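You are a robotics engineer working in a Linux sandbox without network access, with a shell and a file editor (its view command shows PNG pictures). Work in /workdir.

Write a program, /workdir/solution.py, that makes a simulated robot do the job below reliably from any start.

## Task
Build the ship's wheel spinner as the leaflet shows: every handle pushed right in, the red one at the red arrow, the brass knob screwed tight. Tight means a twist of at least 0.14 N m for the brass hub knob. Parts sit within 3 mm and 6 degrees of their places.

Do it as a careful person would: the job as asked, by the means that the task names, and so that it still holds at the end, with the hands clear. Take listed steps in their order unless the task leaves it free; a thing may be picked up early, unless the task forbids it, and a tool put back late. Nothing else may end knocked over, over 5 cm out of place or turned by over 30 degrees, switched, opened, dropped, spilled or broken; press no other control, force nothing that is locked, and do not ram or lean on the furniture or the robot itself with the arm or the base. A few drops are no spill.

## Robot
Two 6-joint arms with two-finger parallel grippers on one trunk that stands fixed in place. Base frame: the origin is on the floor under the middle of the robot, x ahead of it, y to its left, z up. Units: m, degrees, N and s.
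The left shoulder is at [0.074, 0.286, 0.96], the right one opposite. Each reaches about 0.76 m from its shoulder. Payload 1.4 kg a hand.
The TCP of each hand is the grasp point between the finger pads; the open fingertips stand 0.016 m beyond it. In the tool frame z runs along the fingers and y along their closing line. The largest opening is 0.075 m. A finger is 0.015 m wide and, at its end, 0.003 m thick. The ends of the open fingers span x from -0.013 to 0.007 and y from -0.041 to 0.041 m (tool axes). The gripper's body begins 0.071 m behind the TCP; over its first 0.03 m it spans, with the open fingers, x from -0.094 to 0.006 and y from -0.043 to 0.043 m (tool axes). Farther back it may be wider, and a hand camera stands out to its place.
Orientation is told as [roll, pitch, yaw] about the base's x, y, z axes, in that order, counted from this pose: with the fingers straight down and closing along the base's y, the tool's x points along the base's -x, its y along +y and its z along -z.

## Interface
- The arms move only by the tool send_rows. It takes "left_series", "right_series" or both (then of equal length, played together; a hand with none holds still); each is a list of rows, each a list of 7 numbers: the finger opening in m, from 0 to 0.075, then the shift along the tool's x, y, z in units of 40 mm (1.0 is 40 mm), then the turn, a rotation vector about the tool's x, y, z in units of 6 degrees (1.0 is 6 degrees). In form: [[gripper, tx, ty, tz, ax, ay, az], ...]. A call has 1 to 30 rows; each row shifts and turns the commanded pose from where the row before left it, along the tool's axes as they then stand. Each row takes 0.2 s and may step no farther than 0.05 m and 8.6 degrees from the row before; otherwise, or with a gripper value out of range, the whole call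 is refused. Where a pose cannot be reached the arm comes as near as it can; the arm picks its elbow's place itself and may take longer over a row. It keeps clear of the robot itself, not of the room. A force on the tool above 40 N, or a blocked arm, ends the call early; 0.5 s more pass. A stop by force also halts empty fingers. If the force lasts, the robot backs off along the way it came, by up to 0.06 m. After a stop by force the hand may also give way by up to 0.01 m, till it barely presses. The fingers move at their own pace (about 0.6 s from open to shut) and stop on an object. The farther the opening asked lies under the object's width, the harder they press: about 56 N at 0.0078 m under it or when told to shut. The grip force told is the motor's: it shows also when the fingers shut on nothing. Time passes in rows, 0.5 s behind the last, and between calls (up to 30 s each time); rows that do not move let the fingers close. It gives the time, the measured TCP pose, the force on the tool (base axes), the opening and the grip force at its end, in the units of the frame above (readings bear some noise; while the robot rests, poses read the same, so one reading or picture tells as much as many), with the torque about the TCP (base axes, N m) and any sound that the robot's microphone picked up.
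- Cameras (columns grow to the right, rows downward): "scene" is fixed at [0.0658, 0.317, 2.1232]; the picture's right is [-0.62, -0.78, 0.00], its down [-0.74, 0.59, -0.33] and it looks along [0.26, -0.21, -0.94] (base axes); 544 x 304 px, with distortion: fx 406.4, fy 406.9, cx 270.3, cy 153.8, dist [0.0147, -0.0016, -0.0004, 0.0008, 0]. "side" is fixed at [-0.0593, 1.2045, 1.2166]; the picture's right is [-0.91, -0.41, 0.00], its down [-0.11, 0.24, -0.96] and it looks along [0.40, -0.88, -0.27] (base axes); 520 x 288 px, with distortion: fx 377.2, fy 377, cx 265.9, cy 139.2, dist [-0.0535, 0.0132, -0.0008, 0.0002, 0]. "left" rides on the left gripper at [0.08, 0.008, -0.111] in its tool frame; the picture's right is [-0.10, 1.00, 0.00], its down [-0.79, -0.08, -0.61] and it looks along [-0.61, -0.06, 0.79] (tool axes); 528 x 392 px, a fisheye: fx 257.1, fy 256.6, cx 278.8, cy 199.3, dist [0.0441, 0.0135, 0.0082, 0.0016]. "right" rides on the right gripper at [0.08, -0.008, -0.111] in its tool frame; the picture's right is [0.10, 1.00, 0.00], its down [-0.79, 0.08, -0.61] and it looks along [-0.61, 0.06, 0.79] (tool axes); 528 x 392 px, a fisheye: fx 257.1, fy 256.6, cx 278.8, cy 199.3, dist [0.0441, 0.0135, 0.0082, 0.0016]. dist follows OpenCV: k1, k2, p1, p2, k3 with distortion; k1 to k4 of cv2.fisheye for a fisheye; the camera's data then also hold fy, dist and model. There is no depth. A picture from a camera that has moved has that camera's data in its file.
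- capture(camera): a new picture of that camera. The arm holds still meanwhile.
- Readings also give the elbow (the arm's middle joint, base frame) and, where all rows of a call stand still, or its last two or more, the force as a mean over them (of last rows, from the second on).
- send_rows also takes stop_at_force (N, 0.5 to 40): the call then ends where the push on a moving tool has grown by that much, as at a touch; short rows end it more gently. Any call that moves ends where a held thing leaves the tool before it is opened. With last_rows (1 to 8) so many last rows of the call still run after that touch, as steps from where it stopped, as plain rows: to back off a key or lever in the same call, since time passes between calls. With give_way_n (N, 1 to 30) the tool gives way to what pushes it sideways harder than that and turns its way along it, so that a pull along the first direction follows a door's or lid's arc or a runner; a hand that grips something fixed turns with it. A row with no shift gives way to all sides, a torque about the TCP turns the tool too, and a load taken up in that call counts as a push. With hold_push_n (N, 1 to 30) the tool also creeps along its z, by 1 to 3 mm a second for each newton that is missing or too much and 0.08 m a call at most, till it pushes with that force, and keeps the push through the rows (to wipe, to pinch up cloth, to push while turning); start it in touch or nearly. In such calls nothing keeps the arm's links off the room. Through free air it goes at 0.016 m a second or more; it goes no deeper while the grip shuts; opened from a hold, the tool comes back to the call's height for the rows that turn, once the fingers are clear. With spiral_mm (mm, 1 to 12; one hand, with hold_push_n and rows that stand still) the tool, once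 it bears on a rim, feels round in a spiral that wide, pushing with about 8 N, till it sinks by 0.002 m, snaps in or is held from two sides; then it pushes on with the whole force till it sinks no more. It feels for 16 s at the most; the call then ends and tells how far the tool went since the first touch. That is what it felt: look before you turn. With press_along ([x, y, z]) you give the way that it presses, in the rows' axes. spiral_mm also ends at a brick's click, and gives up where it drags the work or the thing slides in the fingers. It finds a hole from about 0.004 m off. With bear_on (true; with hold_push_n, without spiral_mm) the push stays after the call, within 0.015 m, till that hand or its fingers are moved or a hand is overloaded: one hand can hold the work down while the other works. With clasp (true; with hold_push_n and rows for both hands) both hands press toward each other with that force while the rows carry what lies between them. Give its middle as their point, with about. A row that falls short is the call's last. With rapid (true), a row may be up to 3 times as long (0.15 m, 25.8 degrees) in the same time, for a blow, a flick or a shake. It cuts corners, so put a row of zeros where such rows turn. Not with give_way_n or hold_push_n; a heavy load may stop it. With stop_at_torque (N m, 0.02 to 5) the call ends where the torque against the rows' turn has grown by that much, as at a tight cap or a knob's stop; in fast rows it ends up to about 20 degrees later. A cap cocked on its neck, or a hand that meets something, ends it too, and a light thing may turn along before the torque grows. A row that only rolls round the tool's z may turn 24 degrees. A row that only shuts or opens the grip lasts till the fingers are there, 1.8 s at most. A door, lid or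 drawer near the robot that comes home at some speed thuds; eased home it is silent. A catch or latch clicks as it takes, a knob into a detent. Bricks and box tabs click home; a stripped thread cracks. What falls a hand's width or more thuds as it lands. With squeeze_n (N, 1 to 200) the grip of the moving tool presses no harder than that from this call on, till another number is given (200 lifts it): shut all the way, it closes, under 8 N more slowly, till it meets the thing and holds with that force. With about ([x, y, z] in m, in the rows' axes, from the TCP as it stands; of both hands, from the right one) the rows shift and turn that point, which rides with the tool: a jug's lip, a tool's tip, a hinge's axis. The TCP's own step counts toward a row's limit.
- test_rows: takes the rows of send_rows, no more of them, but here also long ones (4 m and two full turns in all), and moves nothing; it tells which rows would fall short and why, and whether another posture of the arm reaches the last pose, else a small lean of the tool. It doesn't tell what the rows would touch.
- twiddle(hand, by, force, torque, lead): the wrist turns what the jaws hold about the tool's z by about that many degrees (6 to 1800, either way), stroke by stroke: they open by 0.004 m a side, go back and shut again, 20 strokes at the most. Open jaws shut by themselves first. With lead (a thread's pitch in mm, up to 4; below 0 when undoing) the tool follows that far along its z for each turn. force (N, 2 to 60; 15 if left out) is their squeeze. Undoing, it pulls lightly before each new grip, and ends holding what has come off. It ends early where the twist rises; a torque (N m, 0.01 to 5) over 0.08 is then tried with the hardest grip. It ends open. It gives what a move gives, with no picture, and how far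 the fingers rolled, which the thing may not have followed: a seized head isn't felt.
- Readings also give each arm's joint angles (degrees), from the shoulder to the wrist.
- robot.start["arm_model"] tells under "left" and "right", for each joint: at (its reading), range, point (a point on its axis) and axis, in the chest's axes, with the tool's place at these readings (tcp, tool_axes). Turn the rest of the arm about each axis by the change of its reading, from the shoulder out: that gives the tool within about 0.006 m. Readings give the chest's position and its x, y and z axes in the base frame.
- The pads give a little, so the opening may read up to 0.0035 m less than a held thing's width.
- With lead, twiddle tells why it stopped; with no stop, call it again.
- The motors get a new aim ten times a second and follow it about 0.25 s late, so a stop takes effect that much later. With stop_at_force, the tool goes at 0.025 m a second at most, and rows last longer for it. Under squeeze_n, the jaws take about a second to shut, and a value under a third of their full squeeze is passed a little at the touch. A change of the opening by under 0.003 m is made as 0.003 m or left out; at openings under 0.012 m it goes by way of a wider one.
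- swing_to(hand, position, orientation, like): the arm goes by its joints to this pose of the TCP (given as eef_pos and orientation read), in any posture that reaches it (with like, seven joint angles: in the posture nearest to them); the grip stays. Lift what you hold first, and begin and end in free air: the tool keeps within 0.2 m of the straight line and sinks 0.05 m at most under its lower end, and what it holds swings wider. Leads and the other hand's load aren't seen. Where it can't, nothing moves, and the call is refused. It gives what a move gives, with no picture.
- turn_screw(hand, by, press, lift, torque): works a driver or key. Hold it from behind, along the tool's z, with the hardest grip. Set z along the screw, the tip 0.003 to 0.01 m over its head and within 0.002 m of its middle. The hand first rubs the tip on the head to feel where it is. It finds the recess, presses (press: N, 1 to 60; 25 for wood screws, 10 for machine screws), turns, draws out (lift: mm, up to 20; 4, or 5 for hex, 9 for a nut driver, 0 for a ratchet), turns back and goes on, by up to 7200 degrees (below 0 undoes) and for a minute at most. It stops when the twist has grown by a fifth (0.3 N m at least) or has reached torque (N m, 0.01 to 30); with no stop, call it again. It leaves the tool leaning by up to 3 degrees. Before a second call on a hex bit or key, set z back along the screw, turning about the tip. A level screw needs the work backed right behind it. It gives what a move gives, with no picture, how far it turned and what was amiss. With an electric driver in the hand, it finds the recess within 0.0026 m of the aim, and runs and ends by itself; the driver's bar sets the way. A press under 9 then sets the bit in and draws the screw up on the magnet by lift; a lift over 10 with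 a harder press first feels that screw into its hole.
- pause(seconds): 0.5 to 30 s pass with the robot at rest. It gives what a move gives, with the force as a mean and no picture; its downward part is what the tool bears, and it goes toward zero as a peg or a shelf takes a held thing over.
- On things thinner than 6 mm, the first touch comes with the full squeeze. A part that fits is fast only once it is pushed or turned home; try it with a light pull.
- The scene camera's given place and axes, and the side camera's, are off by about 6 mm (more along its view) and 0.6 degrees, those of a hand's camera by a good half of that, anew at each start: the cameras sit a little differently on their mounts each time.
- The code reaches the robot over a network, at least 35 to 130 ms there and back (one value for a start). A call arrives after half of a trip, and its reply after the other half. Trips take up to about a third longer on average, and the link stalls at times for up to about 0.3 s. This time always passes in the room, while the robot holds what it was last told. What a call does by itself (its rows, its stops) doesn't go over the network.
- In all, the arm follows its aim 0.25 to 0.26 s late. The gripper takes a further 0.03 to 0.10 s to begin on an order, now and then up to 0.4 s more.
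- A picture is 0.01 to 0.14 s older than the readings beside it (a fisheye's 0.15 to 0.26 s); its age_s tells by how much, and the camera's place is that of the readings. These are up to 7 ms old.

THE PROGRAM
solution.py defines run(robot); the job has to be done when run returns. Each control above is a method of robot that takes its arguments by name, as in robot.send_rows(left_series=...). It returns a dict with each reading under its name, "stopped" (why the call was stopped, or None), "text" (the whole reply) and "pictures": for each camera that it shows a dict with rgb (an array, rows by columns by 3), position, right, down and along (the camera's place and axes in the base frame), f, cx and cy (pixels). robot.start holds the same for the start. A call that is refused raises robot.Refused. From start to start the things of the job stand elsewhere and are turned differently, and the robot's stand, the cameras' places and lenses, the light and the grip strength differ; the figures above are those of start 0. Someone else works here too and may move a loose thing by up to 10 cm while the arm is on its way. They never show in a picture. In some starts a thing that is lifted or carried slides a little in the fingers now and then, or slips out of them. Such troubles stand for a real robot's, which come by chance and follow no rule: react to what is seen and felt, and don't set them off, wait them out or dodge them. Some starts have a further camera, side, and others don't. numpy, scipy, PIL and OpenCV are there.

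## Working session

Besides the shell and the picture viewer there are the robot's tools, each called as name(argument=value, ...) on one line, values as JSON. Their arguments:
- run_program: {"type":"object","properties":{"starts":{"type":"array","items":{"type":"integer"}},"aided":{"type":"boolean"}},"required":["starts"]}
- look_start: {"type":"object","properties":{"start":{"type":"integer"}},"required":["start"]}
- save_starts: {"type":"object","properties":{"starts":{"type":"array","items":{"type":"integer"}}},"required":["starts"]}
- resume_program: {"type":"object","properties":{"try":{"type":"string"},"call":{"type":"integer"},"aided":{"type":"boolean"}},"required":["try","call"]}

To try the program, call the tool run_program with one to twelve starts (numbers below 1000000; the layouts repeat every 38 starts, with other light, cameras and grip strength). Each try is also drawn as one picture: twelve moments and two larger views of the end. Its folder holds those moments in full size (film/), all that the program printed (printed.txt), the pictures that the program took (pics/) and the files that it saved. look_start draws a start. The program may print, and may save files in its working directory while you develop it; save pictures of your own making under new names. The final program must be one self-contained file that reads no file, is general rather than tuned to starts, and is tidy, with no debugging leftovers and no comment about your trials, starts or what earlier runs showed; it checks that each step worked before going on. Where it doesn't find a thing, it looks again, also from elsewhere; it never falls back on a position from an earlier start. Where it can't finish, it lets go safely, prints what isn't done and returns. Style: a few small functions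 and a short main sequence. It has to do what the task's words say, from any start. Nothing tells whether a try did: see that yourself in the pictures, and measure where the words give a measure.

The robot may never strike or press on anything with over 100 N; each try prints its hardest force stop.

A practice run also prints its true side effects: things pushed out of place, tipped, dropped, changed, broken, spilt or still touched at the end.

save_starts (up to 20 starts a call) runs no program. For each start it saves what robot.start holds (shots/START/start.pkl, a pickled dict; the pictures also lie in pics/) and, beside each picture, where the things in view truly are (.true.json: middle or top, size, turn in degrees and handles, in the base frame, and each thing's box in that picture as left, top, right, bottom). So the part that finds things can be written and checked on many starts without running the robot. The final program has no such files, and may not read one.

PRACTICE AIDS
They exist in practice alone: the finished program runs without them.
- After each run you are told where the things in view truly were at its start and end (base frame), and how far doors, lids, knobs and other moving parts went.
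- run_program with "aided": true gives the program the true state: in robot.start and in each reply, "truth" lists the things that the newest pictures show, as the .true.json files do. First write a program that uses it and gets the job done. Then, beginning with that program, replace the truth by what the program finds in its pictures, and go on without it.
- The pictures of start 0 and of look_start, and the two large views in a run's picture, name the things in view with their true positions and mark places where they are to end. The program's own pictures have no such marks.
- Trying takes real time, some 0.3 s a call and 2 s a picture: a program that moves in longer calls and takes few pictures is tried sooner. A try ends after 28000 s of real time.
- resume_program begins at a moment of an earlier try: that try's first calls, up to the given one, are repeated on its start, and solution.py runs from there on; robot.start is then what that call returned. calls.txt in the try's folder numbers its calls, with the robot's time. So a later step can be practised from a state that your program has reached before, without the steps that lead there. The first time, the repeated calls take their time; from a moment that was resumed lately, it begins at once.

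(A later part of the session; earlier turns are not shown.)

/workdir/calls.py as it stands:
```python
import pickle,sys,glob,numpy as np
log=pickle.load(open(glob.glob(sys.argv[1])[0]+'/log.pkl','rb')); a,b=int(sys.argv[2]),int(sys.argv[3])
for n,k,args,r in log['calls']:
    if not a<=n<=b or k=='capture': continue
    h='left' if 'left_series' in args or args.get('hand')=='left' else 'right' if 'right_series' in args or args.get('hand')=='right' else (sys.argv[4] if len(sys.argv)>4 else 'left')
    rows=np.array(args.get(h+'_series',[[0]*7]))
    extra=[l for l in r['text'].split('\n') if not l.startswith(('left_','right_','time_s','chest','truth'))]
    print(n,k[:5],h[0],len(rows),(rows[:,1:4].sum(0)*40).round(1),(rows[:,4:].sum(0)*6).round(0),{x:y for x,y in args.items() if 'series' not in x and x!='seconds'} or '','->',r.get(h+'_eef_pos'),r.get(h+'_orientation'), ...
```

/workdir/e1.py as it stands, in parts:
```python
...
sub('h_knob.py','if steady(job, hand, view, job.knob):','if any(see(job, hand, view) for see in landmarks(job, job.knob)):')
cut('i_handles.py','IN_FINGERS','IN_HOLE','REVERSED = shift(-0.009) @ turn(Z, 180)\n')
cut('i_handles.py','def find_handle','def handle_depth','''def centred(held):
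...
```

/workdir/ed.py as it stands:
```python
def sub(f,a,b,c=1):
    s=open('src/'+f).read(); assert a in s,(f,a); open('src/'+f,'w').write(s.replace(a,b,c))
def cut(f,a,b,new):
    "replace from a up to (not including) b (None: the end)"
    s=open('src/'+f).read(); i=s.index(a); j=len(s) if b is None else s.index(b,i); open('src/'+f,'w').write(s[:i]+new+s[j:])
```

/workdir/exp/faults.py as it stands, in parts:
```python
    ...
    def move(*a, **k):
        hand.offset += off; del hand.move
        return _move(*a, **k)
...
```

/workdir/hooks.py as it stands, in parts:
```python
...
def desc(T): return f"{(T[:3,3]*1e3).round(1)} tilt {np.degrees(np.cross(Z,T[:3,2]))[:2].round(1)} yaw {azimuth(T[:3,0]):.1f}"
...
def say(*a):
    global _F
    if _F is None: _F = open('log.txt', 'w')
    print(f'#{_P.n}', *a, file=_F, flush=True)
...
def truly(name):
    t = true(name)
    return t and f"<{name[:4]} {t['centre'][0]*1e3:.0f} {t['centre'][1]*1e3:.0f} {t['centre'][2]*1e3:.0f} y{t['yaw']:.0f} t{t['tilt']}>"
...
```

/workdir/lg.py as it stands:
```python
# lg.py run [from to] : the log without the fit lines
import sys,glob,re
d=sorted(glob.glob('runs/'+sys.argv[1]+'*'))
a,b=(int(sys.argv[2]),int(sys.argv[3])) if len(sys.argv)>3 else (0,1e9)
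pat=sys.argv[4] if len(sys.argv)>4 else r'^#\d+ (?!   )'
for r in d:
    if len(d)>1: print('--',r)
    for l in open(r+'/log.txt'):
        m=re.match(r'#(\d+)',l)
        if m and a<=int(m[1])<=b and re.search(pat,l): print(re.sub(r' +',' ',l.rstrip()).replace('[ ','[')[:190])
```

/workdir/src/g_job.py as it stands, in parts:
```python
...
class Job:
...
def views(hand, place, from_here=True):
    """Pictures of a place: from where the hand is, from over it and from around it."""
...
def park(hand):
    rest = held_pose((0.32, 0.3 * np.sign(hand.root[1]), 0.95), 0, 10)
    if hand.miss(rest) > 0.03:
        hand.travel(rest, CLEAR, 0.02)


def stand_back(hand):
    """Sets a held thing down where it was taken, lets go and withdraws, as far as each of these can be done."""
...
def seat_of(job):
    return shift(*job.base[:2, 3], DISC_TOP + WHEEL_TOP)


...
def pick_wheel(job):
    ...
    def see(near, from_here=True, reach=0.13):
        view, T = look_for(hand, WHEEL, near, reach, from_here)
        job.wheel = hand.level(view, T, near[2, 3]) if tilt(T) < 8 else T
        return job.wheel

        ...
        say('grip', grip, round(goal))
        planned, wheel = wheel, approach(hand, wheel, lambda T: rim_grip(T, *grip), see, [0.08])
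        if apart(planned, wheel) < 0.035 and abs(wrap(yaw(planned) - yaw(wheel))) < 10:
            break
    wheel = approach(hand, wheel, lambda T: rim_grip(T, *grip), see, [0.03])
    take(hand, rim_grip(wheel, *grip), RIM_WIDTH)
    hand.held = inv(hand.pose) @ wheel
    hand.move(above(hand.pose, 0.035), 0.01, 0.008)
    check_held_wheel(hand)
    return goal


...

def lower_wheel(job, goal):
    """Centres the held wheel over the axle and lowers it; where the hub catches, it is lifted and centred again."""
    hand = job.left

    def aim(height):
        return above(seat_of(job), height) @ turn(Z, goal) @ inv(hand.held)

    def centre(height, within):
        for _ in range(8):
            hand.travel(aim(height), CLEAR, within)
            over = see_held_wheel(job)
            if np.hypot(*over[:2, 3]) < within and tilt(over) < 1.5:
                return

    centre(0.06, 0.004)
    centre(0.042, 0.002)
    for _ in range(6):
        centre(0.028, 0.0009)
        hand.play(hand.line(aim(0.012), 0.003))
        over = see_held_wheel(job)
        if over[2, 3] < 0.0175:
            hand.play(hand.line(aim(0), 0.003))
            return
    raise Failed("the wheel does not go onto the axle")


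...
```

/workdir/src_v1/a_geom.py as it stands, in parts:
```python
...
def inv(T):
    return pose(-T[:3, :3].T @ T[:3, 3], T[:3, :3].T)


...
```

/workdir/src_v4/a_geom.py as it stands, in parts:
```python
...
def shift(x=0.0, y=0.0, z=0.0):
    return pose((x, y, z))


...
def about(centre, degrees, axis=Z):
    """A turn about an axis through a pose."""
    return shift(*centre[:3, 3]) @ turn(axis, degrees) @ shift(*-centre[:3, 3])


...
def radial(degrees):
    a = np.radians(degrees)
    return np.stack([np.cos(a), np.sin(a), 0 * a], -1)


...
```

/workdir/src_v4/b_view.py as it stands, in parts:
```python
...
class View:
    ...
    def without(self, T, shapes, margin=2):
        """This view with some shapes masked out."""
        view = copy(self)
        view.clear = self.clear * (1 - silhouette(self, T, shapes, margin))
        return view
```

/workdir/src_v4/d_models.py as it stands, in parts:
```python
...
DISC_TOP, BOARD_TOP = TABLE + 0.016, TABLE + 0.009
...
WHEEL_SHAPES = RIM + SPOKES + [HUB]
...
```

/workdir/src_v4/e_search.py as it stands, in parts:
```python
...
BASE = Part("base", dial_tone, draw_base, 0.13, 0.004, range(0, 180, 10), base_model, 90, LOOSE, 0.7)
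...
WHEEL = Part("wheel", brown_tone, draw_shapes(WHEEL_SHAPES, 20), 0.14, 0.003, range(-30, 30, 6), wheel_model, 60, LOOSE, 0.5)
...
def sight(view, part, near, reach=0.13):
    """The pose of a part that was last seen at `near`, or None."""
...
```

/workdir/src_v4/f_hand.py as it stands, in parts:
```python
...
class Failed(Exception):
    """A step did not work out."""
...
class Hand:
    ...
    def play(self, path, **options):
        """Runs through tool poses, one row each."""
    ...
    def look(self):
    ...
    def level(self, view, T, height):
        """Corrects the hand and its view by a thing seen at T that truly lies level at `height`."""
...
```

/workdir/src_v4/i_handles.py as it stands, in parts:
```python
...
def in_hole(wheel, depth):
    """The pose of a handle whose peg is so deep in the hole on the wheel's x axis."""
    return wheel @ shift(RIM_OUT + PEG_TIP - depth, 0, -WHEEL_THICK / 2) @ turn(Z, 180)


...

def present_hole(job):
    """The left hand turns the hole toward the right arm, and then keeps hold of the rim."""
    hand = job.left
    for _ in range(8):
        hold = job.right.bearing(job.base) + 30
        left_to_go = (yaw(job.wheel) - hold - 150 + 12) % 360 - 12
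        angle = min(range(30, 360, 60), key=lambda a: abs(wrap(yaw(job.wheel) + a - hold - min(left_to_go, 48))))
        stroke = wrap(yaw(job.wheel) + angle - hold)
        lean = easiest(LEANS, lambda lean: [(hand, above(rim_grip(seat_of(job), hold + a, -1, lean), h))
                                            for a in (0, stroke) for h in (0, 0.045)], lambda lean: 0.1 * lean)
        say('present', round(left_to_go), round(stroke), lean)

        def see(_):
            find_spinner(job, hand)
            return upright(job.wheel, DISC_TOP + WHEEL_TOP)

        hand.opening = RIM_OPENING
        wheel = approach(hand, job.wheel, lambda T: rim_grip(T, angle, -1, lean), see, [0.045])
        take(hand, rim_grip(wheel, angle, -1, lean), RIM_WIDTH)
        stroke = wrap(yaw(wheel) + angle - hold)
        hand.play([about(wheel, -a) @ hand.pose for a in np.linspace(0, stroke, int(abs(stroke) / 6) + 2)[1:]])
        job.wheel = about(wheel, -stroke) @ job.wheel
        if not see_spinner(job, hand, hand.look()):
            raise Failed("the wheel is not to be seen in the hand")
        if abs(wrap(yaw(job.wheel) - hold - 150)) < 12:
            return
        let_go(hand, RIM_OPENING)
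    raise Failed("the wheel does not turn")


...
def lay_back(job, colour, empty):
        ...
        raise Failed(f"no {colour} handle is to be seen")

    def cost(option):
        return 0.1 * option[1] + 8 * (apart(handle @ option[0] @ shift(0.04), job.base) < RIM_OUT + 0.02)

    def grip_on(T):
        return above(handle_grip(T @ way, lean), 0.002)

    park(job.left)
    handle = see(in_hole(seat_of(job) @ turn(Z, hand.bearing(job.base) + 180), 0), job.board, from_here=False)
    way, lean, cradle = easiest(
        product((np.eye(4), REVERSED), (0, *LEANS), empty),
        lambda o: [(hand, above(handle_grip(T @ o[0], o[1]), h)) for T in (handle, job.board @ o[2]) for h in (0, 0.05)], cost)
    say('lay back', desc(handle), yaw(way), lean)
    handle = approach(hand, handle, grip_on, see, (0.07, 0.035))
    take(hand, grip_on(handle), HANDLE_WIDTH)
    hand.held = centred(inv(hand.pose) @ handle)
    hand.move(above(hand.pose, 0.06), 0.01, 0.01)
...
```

View /workdir/v/a.png

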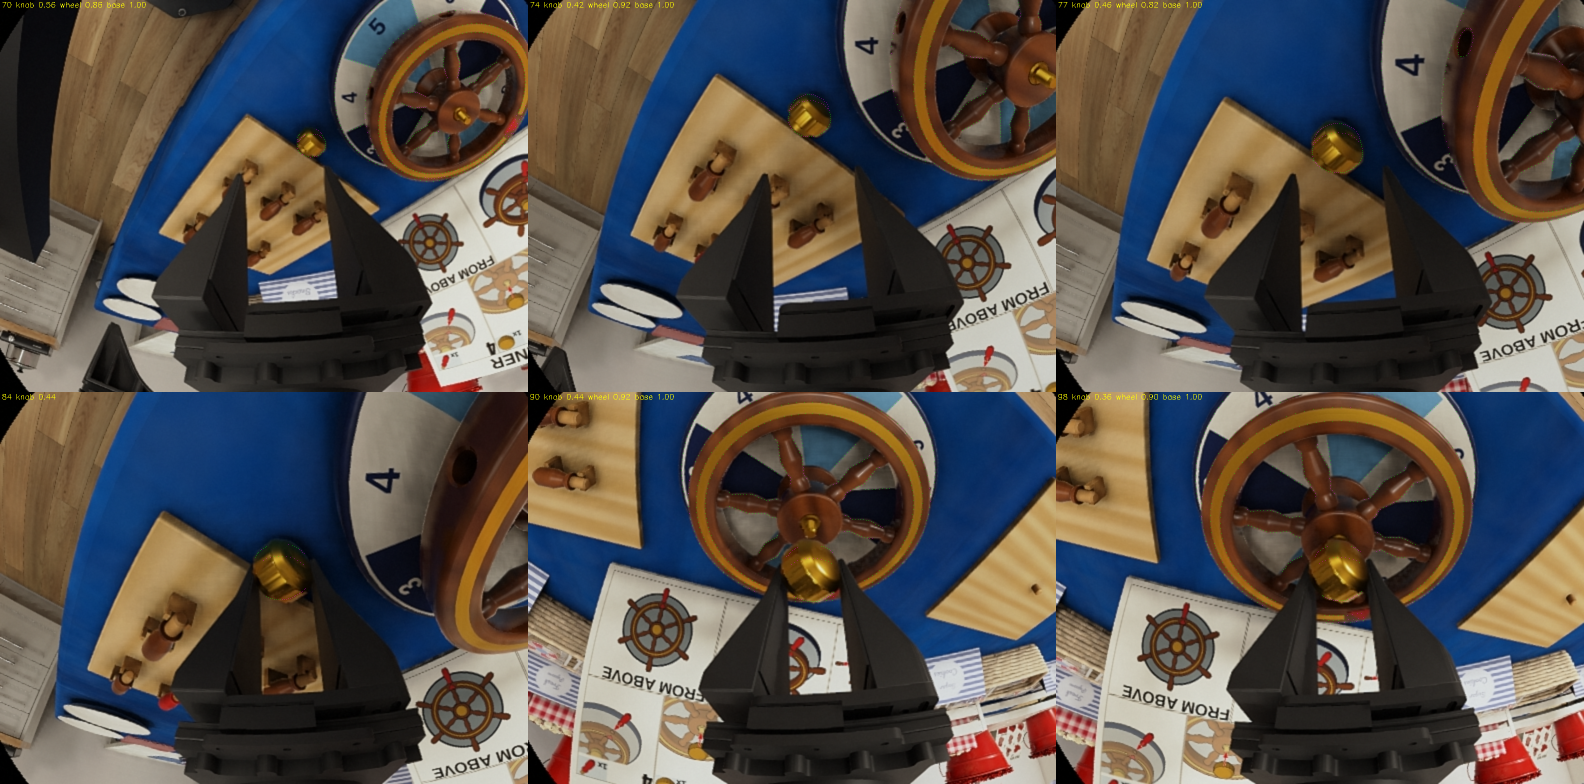

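```bash
cd /workdir && python3 lg.py 033_start12 380 470 | cut -c1-150; echo; python3 lg.py 033_start6 575 640 | cut -c1-150;  echo; python3 lg.py 033_start10 455 530 | cut -c1-150; echo; python3 lg.py 033_start1/ 800 870 | cut -c1-150
```

```text
#380 cradles ['brown', 'brown', 'brown', 'none', 'brown', 'brown']
#383 cradles ['brown', 'brown', 'brown', 'none', None, 'brown']
#386 spinner [0.1 0.2 46. ] tilt [-0. -0.1] yaw -109.9 <numb 425 65 797 y87 t0> <ship 425 65 811 y-135 t0>
#386 lay back [361.3 -122. 768.2] tilt [0. 0.] yaw 70.4 0.0 0
#401 take 0.0147 0.0068
#424 cradles ['brown', 'brown', 'brown', 'red', 'brown', 'brown']
#424 present 0 0 10
#428 spinner [0.1 -0. 46.1] tilt [-0.1 -0.2] yaw -109.8 <numb 425 65 797 y87 t0> <ship 425 65 811 y-135 t0>
#430 take 0.0219 0.0011
#433 spinner [0.1 -0. 46.1] tilt [-0.3 -0.1] yaw -109.9 <numb 424 64 797 y87 t0> <ship 425 64 811 y-135 t1>
#433 handle lean 20
#442 take 0.0087 0.0014
#444 FAILED fit_handle the right hand missed its grip
#450 == fit_handle
#453 cradles ['brown', 'brown', 'brown', 'brown', 'brown', 'brown']
#456 cradles ['brown', 'brown', 'brown', 'brown', 'brown', 'brown']
#459 cradles ['brown', 'brown', 'brown', 'brown', 'brown', 'brown']
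#462 cradles ['brown', 'brown', 'brown', 'brown', None, 'brown']
#465 cradles ['brown', 'brown', 'brown', 'brown', 'brown', 'brown']
#468 cradles ['brown', 'brown', 'brown', 'brown', 'brown', 'brown']

#578 spinner [0.2 -0. 46.1] tilt [0. -0.2] yaw -103.1 <numb 514 61 797 y168 t0> <ship 514 61 812 y162 t0>
#580 spinner [0.2 -0. 46.1] tilt [0. -0.2] yaw -103.1 <numb 514 61 797 y168 t0> <ship 514 61 812 y162 t0>
#580 tip [-19.4 1.7 -2. ] <depths -17.6/-3 14.9/0>
#583 spinner [0.2 -0. 46.1] tilt [0. -0.2] yaw -103.1 <numb 514 61 797 y168 t0> <ship 514 61 812 y162 t0>
#583 tip [-14.6 -0.8 5.4] <depths -13.2/4 14.9/0>
#587 spinner [0.2 -0. 46.1] tilt [0. -0.2] yaw -103.1 <numb 514 61 797 y168 t0> <ship 514 61 812 y162 t0>
#587 tip [-3.5 -0.5 1.4] <depths -1.9/1 14.9/0>
#590 spinner [0.2 -0. 46.1] tilt [0. -0.2] yaw -103.1 <numb 515 62 797 y168 t0> <ship 515 62 811 y162 t1>
#590 tip [0.8 0.3 -1.1] <depths 3.0/2 15.8/-1>
#590 pushed 8 0.8 -1.1
#594 spinner [0.1 -0.1 46.1] tilt [0.2 0.1] yaw -103.6 <numb 515 62 797 y168 t0> <ship 515 62 811 y162 t1>
#596 spinner [0.1 -0.1 46.1] tilt [0.2 0.1] yaw -103.6 <numb 515 62 797 y168 t0> <ship 515 62 811 y162 t1>
#596 tip [-14.8 0.4 -1.7] <depths -13.4/-3 14.9/-1>
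#599 spinner [0.1 -0.1 46.1] tilt [0.2 0.1] yaw -103.6 <numb 515 62 797 y168 t0> <ship 515 62 811 y162 t1>
#599 tip [-14.6 -0.1 6.6] <depths -12.6/6 14.9/-1>
#605 spinner [0.1 -0.1 46.1] tilt [0.2 0.1] yaw -103.6 <numb 515 62 797 y168 t0> <ship 515 62 811 y162 t1>
#605 tip [-4.1 0.1 3. ] <depths -2.8/3 14.9/-1>
#608 spinner [0.1 -0.1 46.1] tilt [0.2 0.1] yaw -103.6 <numb 515 62 797 y168 t0> <ship 515 63 812 y162 t0>
#608 tip [9.8 -0.3 -0.2] <depths 11.4/2 16.1/0>
#608 pushed 8 9.8 -0.2
#611 spinner [0.1 -0.1 46.1] tilt [0.2 0.1] yaw -103.6 <numb 519 66 797 y168 t0> <ship 519 66 812 y162 t0>
#611 tip [11.2 -1.5 -2.1] <depths 13.6/3 15.2/0>
#611 pushed 10 11.2 -2.1
#616 FAILED fit_handle the right hand does not reach its aim
#624 == fit_handle
#624 present 4 4 20
#628 spinner [0.2 0. 46.1] tilt [0.2 -0.1] yaw -104.9 <numb 521 69 797 y167 t0> <ship 522 69 811 y160 t0>
#632 take 0.0216 0.0016
#635 spinner [0.1 0.1 46.1] tilt [0.1 -0.1] yaw -104.5 <numb 522 69 797 y167 t0> <ship 522 69 811 y160 t0>
#639 spinner [0.1 0.1 46.1] tilt [0.1 -0.1] yaw -104.5 <numb 522 69 797 y167 t0> <ship 522 70 811 y160 t0>
#639 depth 0.7 11.5 <depths 14.2/0 15.2/-1>

#457 spinner [-0. 0.1 46.1] tilt [0. -0.] yaw -100.0 <numb 544 213 797 y-99 t0> <ship 544 213 811 y169 t2>
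#457 tip [4.9 -1.1 1.6] <depths 21.2/9 15.0/-2>
#457 pushed 10 4.9 1.6
#461 spinner [0.1 0.1 46.1] tilt [0.4 -0.1] yaw -100.3 <numb 544 213 797 y-99 t0> <ship 544 213 811 y169 t1>
#463 spinner [0.1 0.1 46.1] tilt [0.4 -0.1] yaw -100.3 <numb 544 213 797 y-99 t0> <ship 544 213 811 y169 t1>
#463 tip [-17.9 -0.3 -2.4] <depths -2.1/3 15.2/-2>
#466 spinner [0.1 0.1 46.1] tilt [0.4 -0.1] yaw -100.3 <numb 544 213 797 y-99 t0> <ship 544 213 811 y169 t1>
#466 tip [-13. -0.4 6.5] <depths 2.9/12 15.2/-2>
#472 spinner [0.1 0.1 46.1] tilt [0.4 -0.1] yaw -100.3 <numb 544 213 797 y-99 t0> <ship 544 213 811 y169 t1>
#472 tip [-2.9 0.9 2.5] <depths 13.6/8 15.2/-2>
#478 spinner [0.1 0.1 46.1] tilt [0.4 -0.1] yaw -100.3 <numb 544 213 797 y-99 t0> <ship 543 212 811 y169 t1>
#478 tip [0. 0.3 9.2] <depths 17.1/15 16.0/-2>
#484 spinner [0.1 0.1 46.1] tilt [0.4 -0.1] yaw -100.3 <numb 544 213 797 y-99 t0> <ship 543 212 811 y169 t1>
#484 tip [-4.6 -0.7 1. ] <depths 12.8/7 16.0/-2>
#489 spinner [0.1 0.1 46.1] tilt [0.4 -0.1] yaw -100.3 <numb 544 213 797 y-99 t0> <ship 543 212 811 y169 t1>
#489 tip [-2.5 0.7 3.7] <depths 15.0/10 16.0/-2>
#492 spinner [0.1 0.1 46.1] tilt [0.4 -0.1] yaw -100.3 <numb 544 213 797 y-99 t0> <ship 544 213 811 y169 t1>
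#492 tip [5.7 0.2 3.1] <depths 22.1/10 15.2/-2>
#492 pushed 8 5.7 3.1
#495 spinner [0.1 0.1 46.1] tilt [0.4 -0.1] yaw -100.3 <numb 544 213 797 y-99 t0> <ship 544 213 811 y169 t1>
#495 tip [10.2 0.2 -6.3] <depths 22.7/5 16.0/-2>
#495 pushed 10 10.2 -6.3
#505 spinner [0. 0. 46.] tilt [0. -0.1] yaw -100.2 <numb 544 213 797 y-99 t0> <ship 544 213 811 y169 t0>
#505 depth 0.0 15.0 <depths -30.4/-42 15.0/-1>
#508 spinner [0.1 -0. 46. ] tilt [-0.1 -0.1] yaw -100.1 <numb 544 213 797 y-99 t0> <ship 544 213 811 y169 t0>
#508 depth 0.0 15.0 <depths -30.4/-42 15.0/-1>
#511 spinner [-0. 0.1 46. ] tilt [0.1 -0. ] yaw -100.3 <numb 544 213 797 y-99 t0> <ship 544 213 811 y169 t0>
#511 depth 0.0 15.0 <depths -30.4/-42 15.0/-1>
#514 spinner [0. -0. 46.] tilt [-0.1 -0.1] yaw -99.8 <numb 544 213 797 y-99 t0> <ship 544 213 811 y169 t0>
#514 depth 0.0 15.0 <depths -30.4/-42 15.0/-1>
#514 FAILED fit_handle a handle is not in its hole
#516 == fit_handle
#519 cradles ['none', 'brown', 'brown', 'none', 'brown', 'brown']
#519 present -1 -1 10
#523 spinner [0.1 -0. 46.1] tilt [-0.2 -0.2] yaw -100.0 <numb 544 213 797 y-99 t0> <ship 544 213 811 y169 t0>
#526 take 0.0218 0.002
#529 spinner [0.1 -0.1 46.1] tilt [-0.5 -0.1] yaw -100.0 <numb 544 213 797 y-99 t0> <ship 544 213 811 y169 t1>
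#529 handle lean 40

-- runs/033_start1/calls.txtTraceback (most recent call last):
  File "/workdir/lg.py", line 8, in <module>
    for l in open(r+'/log.txt'):
             ~~~~^^^^^^^^^^^^^^
NotADirectoryError: [Errno 20] Not a directory: 'runs/033_start1/calls.txt/log.txt'
```

```bash
cd /workdir && python3 calls.py runs/033_start6 609 626 right 160 | cut -c1-290; python3 lg.py 033_start1 800 870 | sed -n 1,22p | cut -c1-150
```

```text
609 send_ r 12 [-0. -0.  0.] [-0. -0. -0.] {'hold_push_n': 10, 'press_along': [-0.9640850513597786, 0.0065854814937121135, 0.2655120433767761]} -> [0.4377, 0.0046, 0.8256] [-0.1, -13.6, 43.6] [-13.1, -13.0, -0.7] [0.09, -0.04, 0.06] 0.0164 right joints allow a turn about the tool's z of: [
610 pause r 1 [0 0 0] [0 0 0]  -> [0.4379, 0.0048, 0.8257] [-0.1, -13.7, 43.6] [-12.2, -11.7, -1.5] [0.06, 0.0, 0.01] 0.0164 
612 send_ r 3 [ 0. -0.  0.] [-0. -0. -0.]  -> [0.4448, 0.0089, 0.8272] [-0.7, -15.3, 44.0] [-9.3, -9.2, -0.4] [0.02, -0.11, 0.08] 0.0384 right joints allow a turn about the tool's z of: [120.0, 0.0]
613 send_ r 4 [-11.9  -0.5 -43.4] [ 0. -0. -0.]  -> [0.4452, 0.0094, 0.8292] [-0.7, -15.5, 44.0] [-0.1, -1.3, -1.1] [-0.1, 0.05, 0.07] 0.0384 right hand out of reach, approached as far as the arm can: row 1 (row 1: the arm would meet the other arm; short by 0.007 m and 0.0 degrees) right j
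614 send_ r 4 [-10.8  -0.6 -41.6] [ 0.  0. -0.]  -> [0.4452, 0.0094, 0.8291] [-0.7, -15.5, 44.0] [-1.1, -1.4, -1.2] [-0.13, 0.04, 0.1] 0.0384 right hand out of reach, approached as far as the arm can: row 1 (row 1: the arm would meet the other arm; short by 0.011 m and 0.0 degrees) right j
615 send_ r 4 [-10.9  -0.6 -41.7] [ 0.  0. -0.]  -> [0.4452, 0.0094, 0.8291] [-0.7, -15.5, 44.0] [0.0, -1.7, -1.3] [-0.11, 0.07, 0.04] 0.0384 right hand out of reach, approached as far as the arm can: row 1 (row 1: the arm would meet the other arm; short by 0.01 m and 0.0 degrees) right jo
616 send_ r 4 [-10.9  -0.6 -41.7] [ 0.  0. -0.]  -> [0.4452, 0.0094, 0.8292] [-0.7, -15.5, 44.0] [-1.3, -1.0, -1.8] [-0.09, 0.05, 0.08] 0.0384 right hand out of reach, approached as far as the arm can: row 1 (row 1: the arm would meet the other arm; short by 0.011 m and 0.0 degrees) right 
617 send_ r 3 [-16.   -0.7 -57.6] [-0.  0.  0.]  -> [0.4453, 0.0094, 0.8292] [-0.7, -15.5, 44.0] [-0.7, -1.8, -2.1] [-0.08, 0.03, 0.08] 0.0384 right hand out of reach, approached as far as the arm can: row 1 (row 1: the arm would meet the other arm; short by 0.02 m and 0.0 degrees) right j
618 send_ r 3 [-15.9  -0.6 -57.6] [-0.  0.  0.]  -> [0.4453, 0.0095, 0.8292] [-0.7, -15.5, 44.0] [-0.3, -1.5, -0.9] [-0.1, 0.06, 0.09] 0.0384 right hand out of reach, approached as far as the arm can: row 1 (row 1: the arm would meet the other arm; short by 0.02 m and 0.0 degrees) right jo
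619 send_ r 3 [-15.8  -0.7 -57.6] [-0.  0.  0.]  -> [0.4453, 0.0095, 0.8292] [-0.7, -15.5, 44.0] [-0.7, -1.8, -1.5] [-0.1, 0.06, 0.07] 0.0384 right hand out of reach, approached as far as the arm can: row 1 (row 1: the arm would meet the other arm; short by 0.02 m and 0.0 degrees) right jo
620 send_ r 3 [-15.8  -0.7 -57.6] [-0.  0.  0.]  -> [0.4453, 0.0095, 0.8292] [-0.7, -15.5, 44.0] [-1.2, -2.3, -1.1] [-0.09, 0.03, 0.08] 0.0384 right hand out of reach, approached as far as the arm can: row 1 (row 1: the arm would meet the other arm; short by 0.02 m and 0.0 degrees) right j
621 send_ l 3 [ 0.  0. -0.] [ 0. -0.  0.]  -> [0.5353, 0.131, 0.8183] [1.4, -17.6, -22.8] [5.7, -1.7, -1.2] [-0.04, -0.02, -0.01] 0.0416 left joints allow a turn about the tool's z of: [0.0, -120.0]
622 send_ l 4 [-13.6   1.  -42.9] [-0.  0. -0.]  -> [0.5335, 0.1315, 0.8613] [1.0, -17.0, -22.8] [-2.7, 1.2, -2.7] [0.04, -0.11, -0.06] 0.0416 left joints allow a turn about the tool's z of: [10.0, -90.0]
623 send_ l 2 [ -6.7   0.4 -21.9] [ 0.  0. -0.]  -> [0.5334, 0.1314, 0.8843] [1.0, -16.9, -22.8] [0.2, 0.7, -3.7] [0.03, -0.1, -0.05] 0.0416 left joints allow a turn about the tool's z of: [20.0, -80.0]
624 send_ l 14 [ 221.7  121.  -115.6] [ -6.   9. -22.]  -> [0.3192, 0.298, 0.9505] [2.0, -8.9, 0.1] [4.8, -0.8, 0.7] [0.0, -0.05, 0.04] 0.0416 left joints allow a turn about the tool's z of: [120.0, -120.0]
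625 send_ l 14 [-206.4 -115.2  113.2] [  4. -10.  16.]  -> [0.528, 0.1548, 0.8851] [2.0, -18.1, -16.6] [-10.4, 3.3, -0.9] [-0.06, -0.05, -0.03] 0.0448 left joints allow a turn about the tool's z of: [40.0, -90.0]
626 send_ l 1 [ 4.   1.7 19.4] [-0.  0.  0.]  -> [0.5298, 0.1564, 0.8664] [2.1, -17.9, -16.7] [4.9, -1.5, 2.6] [0.0, 0.07, -0.01] 0.0448 left joints allow a turn about the tool's z of: [60.0, -120.0]
-- runs/033_start1
#800 spinner [0.1 -0. 46.1] tilt [-0.1 -0. ] yaw -91.0 <numb 441 223 797 y-106 t0> <ship 441 223 812 y-9 t1>
#800 tip [-14.6 -2. 1.1] <depths 16.0/-2 15.6/-1 15.2/-2 16.0/-1 -32.6/-43 -13.2/-1>
#806 spinner [0.1 -0. 46.1] tilt [-0.1 -0. ] yaw -91.0 <numb 441 223 797 y-106 t0> <ship 441 223 812 y-9 t1>
#806 tip [-2.8 0. 0.2] <depths 16.0/-2 15.6/-1 15.2/-2 16.0/-1 -32.6/-43 -1.7/0>
#812 spinner [0.1 -0. 46.1] tilt [-0.1 -0. ] yaw -91.0 <numb 441 223 797 y-106 t0> <ship 441 223 812 y-9 t1>
#812 tip [-4.5 -0.4 0.7] <depths 15.0/-2 15.6/-1 15.2/-2 16.0/-1 -32.6/-43 -3.1/-1>
#817 spinner [0.1 -0. 46.1] tilt [-0.1 -0. ] yaw -91.0 <numb 441 223 797 y-106 t0> <ship 441 223 812 y-9 t1>
#817 tip [-2.4 1.3 2.7] <depths 15.0/-2 15.6/-1 15.2/-2 16.0/-1 -32.6/-43 -1.6/2>
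#823 spinner [0.1 -0. 46.1] tilt [-0.1 -0. ] yaw -91.0 <numb 441 223 797 y-106 t0> <ship 441 224 812 y-9 t1>
#823 tip [-4.5 0.5 1.1] <depths 16.0/-2 15.7/-1 16.0/-2 15.9/-1 -33.2/-43 -3.9/0>
#829 spinner [0.1 -0. 46.1] tilt [-0.1 -0. ] yaw -91.0 <numb 441 223 797 y-106 t0> <ship 441 224 812 y-9 t1>
#829 tip [-3. 0.1 1.9] <depths 16.0/-2 15.7/-1 16.0/-2 15.9/-1 -33.2/-43 -2.5/1>
#832 spinner [0.1 -0. 46.1] tilt [-0.1 -0. ] yaw -91.0 <numb 442 225 797 y-106 t0> <ship 442 226 811 y-9 t0>
#832 tip [12.7 0.1 -1. ] <depths 16.0/-1 15.7/-2 16.0/0 15.9/0 -35.2/-42 13.1/0>
#832 pushed 8 12.7 -1.0
#842 spinner [0. 0.1 46. ] tilt [0.1 -0.1] yaw -90.9 <numb 442 225 797 y-106 t0> <ship 442 226 811 y-9 t0>
#842 depth 0.76 13.2 <depths 16.0/-1 15.7/-1 16.0/-1 15.9/-1 -35.2/-42 12.5/-1>
#842 FAILED fit_handle a handle is not right in
#844 == fit_handle
#844 present -1 -1 10
#848 spinner [0. 0.1 46.1] tilt [-0. -0.1] yaw -90.9 <numb 442 225 797 y-106 t0> <ship 442 226 811 y-9 t0>
```

```bash
cd /workdir && cat > /tmp/e.py <<'E'
from ed import *
cut('g_job.py','    check_held_wheel(hand)\n    return goal','def lower_wheel','''    check_held_wheel(hand, hand.look())
    return goal


def check_held_wheel(hand, view):
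    """Finds the wheel in the hand, where the fingertips must still reach well down its rim."""
    wheel = sight(view, WHEEL, hand.pose @ hand.held, 0.03)
    say('  rim grip', hand.width, wheel is not None and (inv(wheel) @ hand.pose @ shift(z=0.016))[2, 3])
    if wheel is None or (inv(wheel) @ hand.pose @ shift(z=0.016))[2, 3] > -0.008:
        raise Failed("the wheel has slid in the fingers")
    hand.held = inv(hand.pose) @ wheel


def see_held_wheel(job):
    """Finds the wheel in the hand and the base under it; returns the wheel's place over its seat."""
    hand = job.left
    for view in views(hand, job.base):
        check_held_wheel(hand, view)
        base = sight(view.without(hand.pose @ hand.held, WHEEL_SHAPES), BASE, job.base)
        if base is not None:
            job.base = hand.level(view, base, DISC_TOP)
            say('  over seat', desc(inv(seat_of(job)) @ hand.pose @ hand.held), truly('numb'), truly('ship'))
            return inv(seat_of(job)) @ hand.pose @ hand.held
    raise Failed("the base is not to be seen under the wheel")


''')
sub('i_handles.py','''    park(job.left)
    handle = see(in_hole''','''    present_hole(job)
    stand_back(job.left)
    handle = see(in_hole''')
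E
PYTHONPATH=. python3 /tmp/e.py
cat > exp/moved.py <<'E'


# ======== fault injection: beliefs shifted as if a thing had been moved
import glob as _glob
def _d(a, r=0.095): return r * radial(a)
FAULTS = {
    13: [('lower_wheel', 'base', _d(0), 20), ('start_knob', 'base', _d(180), -20), ('pick_handle', 'board', _d(90, .05), 8)],
    14: [('lower_wheel', 'base', _d(180), -25), ('start_knob', 'base', _d(90), 20), ('present_hole', 'base', _d(180), 15)],
    15: [('lower_wheel', 'base', _d(90), 0), ('start_knob', 'base', _d(-90), 0), ('find_arrow', 'base', _d(135), 0)],
    16: [('lower_wheel', 'base', _d(-90), 30), ('start_knob', 'base', _d(0), 10), ('pick_handle', 'board', _d(180), -10)],
    17: [('approach', 'thing', _d(0), 25), ('present_hole', 'base', _d(90), -20), ('find_handle', 'board', _d(0), 15)],
    18: [('approach', 'thing', _d(180), -25), ('present_hole', 'base', _d(-90), 25), ('pick_knob', 'knob', _d(0), 0)],
    19: [('approach', 'thing', _d(90), 15), ('pick_knob', 'knob', _d(180), 0), ('pick_handle', 'board', _d(-90), 0)],
    20: [('approach', 'thing', _d(-90), 10), ('pick_knob', 'knob', _d(90), 0), ('pick_handle', 'board', _d(0), 0)],
    21: [('pick_knob', 'knob', _d(-90), 0), ('lower_wheel', 'base', _d(45), 0), ('drop', 1, 0, 0)],
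    2: [('drop', 1, 0, 0)],
    22: [('pick_knob', 'knob', _d(-135), 0), ('lower_wheel', 'base', _d(-135), 0), ('drop', 3, 0, 0)],
    23: [('pick_knob', 'knob', _d(45), 0), ('start_knob', 'base', _d(135), 0), ('drop', 4, 0, 0)],
}
_S = dict(todo=None)
def _todo(job):
    if _S['todo'] is None:
        here = job.left.robot.start['left_eef_pos']
        start = [int(p.split('/')[-2]) for p in _glob.glob('/workdir/shots/*/start.pkl')
                 if np.allclose(_pk.load(open(p, 'rb'))['left_eef_pos'], here, atol=3e-4)]
        _S['todo'] = {f[0]: f[1:] for f in FAULTS.get(start[0], [])}; say('faults', start, list(_S['todo']))
    return _S['todo']
def _wrap(name):
    f = globals()[name]
    def g(job, *a, **k):
        if name in _todo(job):
            what, d, ang = _todo(job).pop(name); say('INJECT', name, what, d, ang)
            M = shift(*d) @ about(getattr(job, what), ang)
            if what == 'base' and job.wheel[2, 3] > 0.81: job.wheel = M @ job.wheel
            setattr(job, what, M @ getattr(job, what))
        return f(job, *a, **k)
    g.__name__ = name; globals()[name] = g
for _n in ('survey', 'lower_wheel', 'start_knob', 'pick_handle', 'present_hole', 'find_arrow', 'find_handle', 'pick_knob'): _wrap(_n)
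_approach = approach
def approach(hand, thing, grip_on, see, heights):
    if 'approach' in _S['todo']:
        _, d, ang = _S['todo'].pop('approach'); say('INJECT approach', d, ang)
        thing = shift(*d) @ about(thing, ang) @ thing
    return _approach(hand, thing, grip_on, see, heights)
_try_hole = try_hole
def try_hole(job, gripped, aside):
    hand = job.right
    if _todo(job).get('drop', [None])[0] == job.handles:
        _todo(job).pop('drop'); say('INJECT drop')
        hand.move(in_hole(job.wheel, -0.004) @ inv(hand.held))
        hand.robot.send_rows(right_series=[[hand.width + 0.014, 0, 0, 0, 0, 0, 0]] * 3)
        hand.play([hand.pose] * 4)
    return _try_hole(job, gripped, aside)
E
./build.sh exp/moved.py
```

```text
1609 solution.py
```

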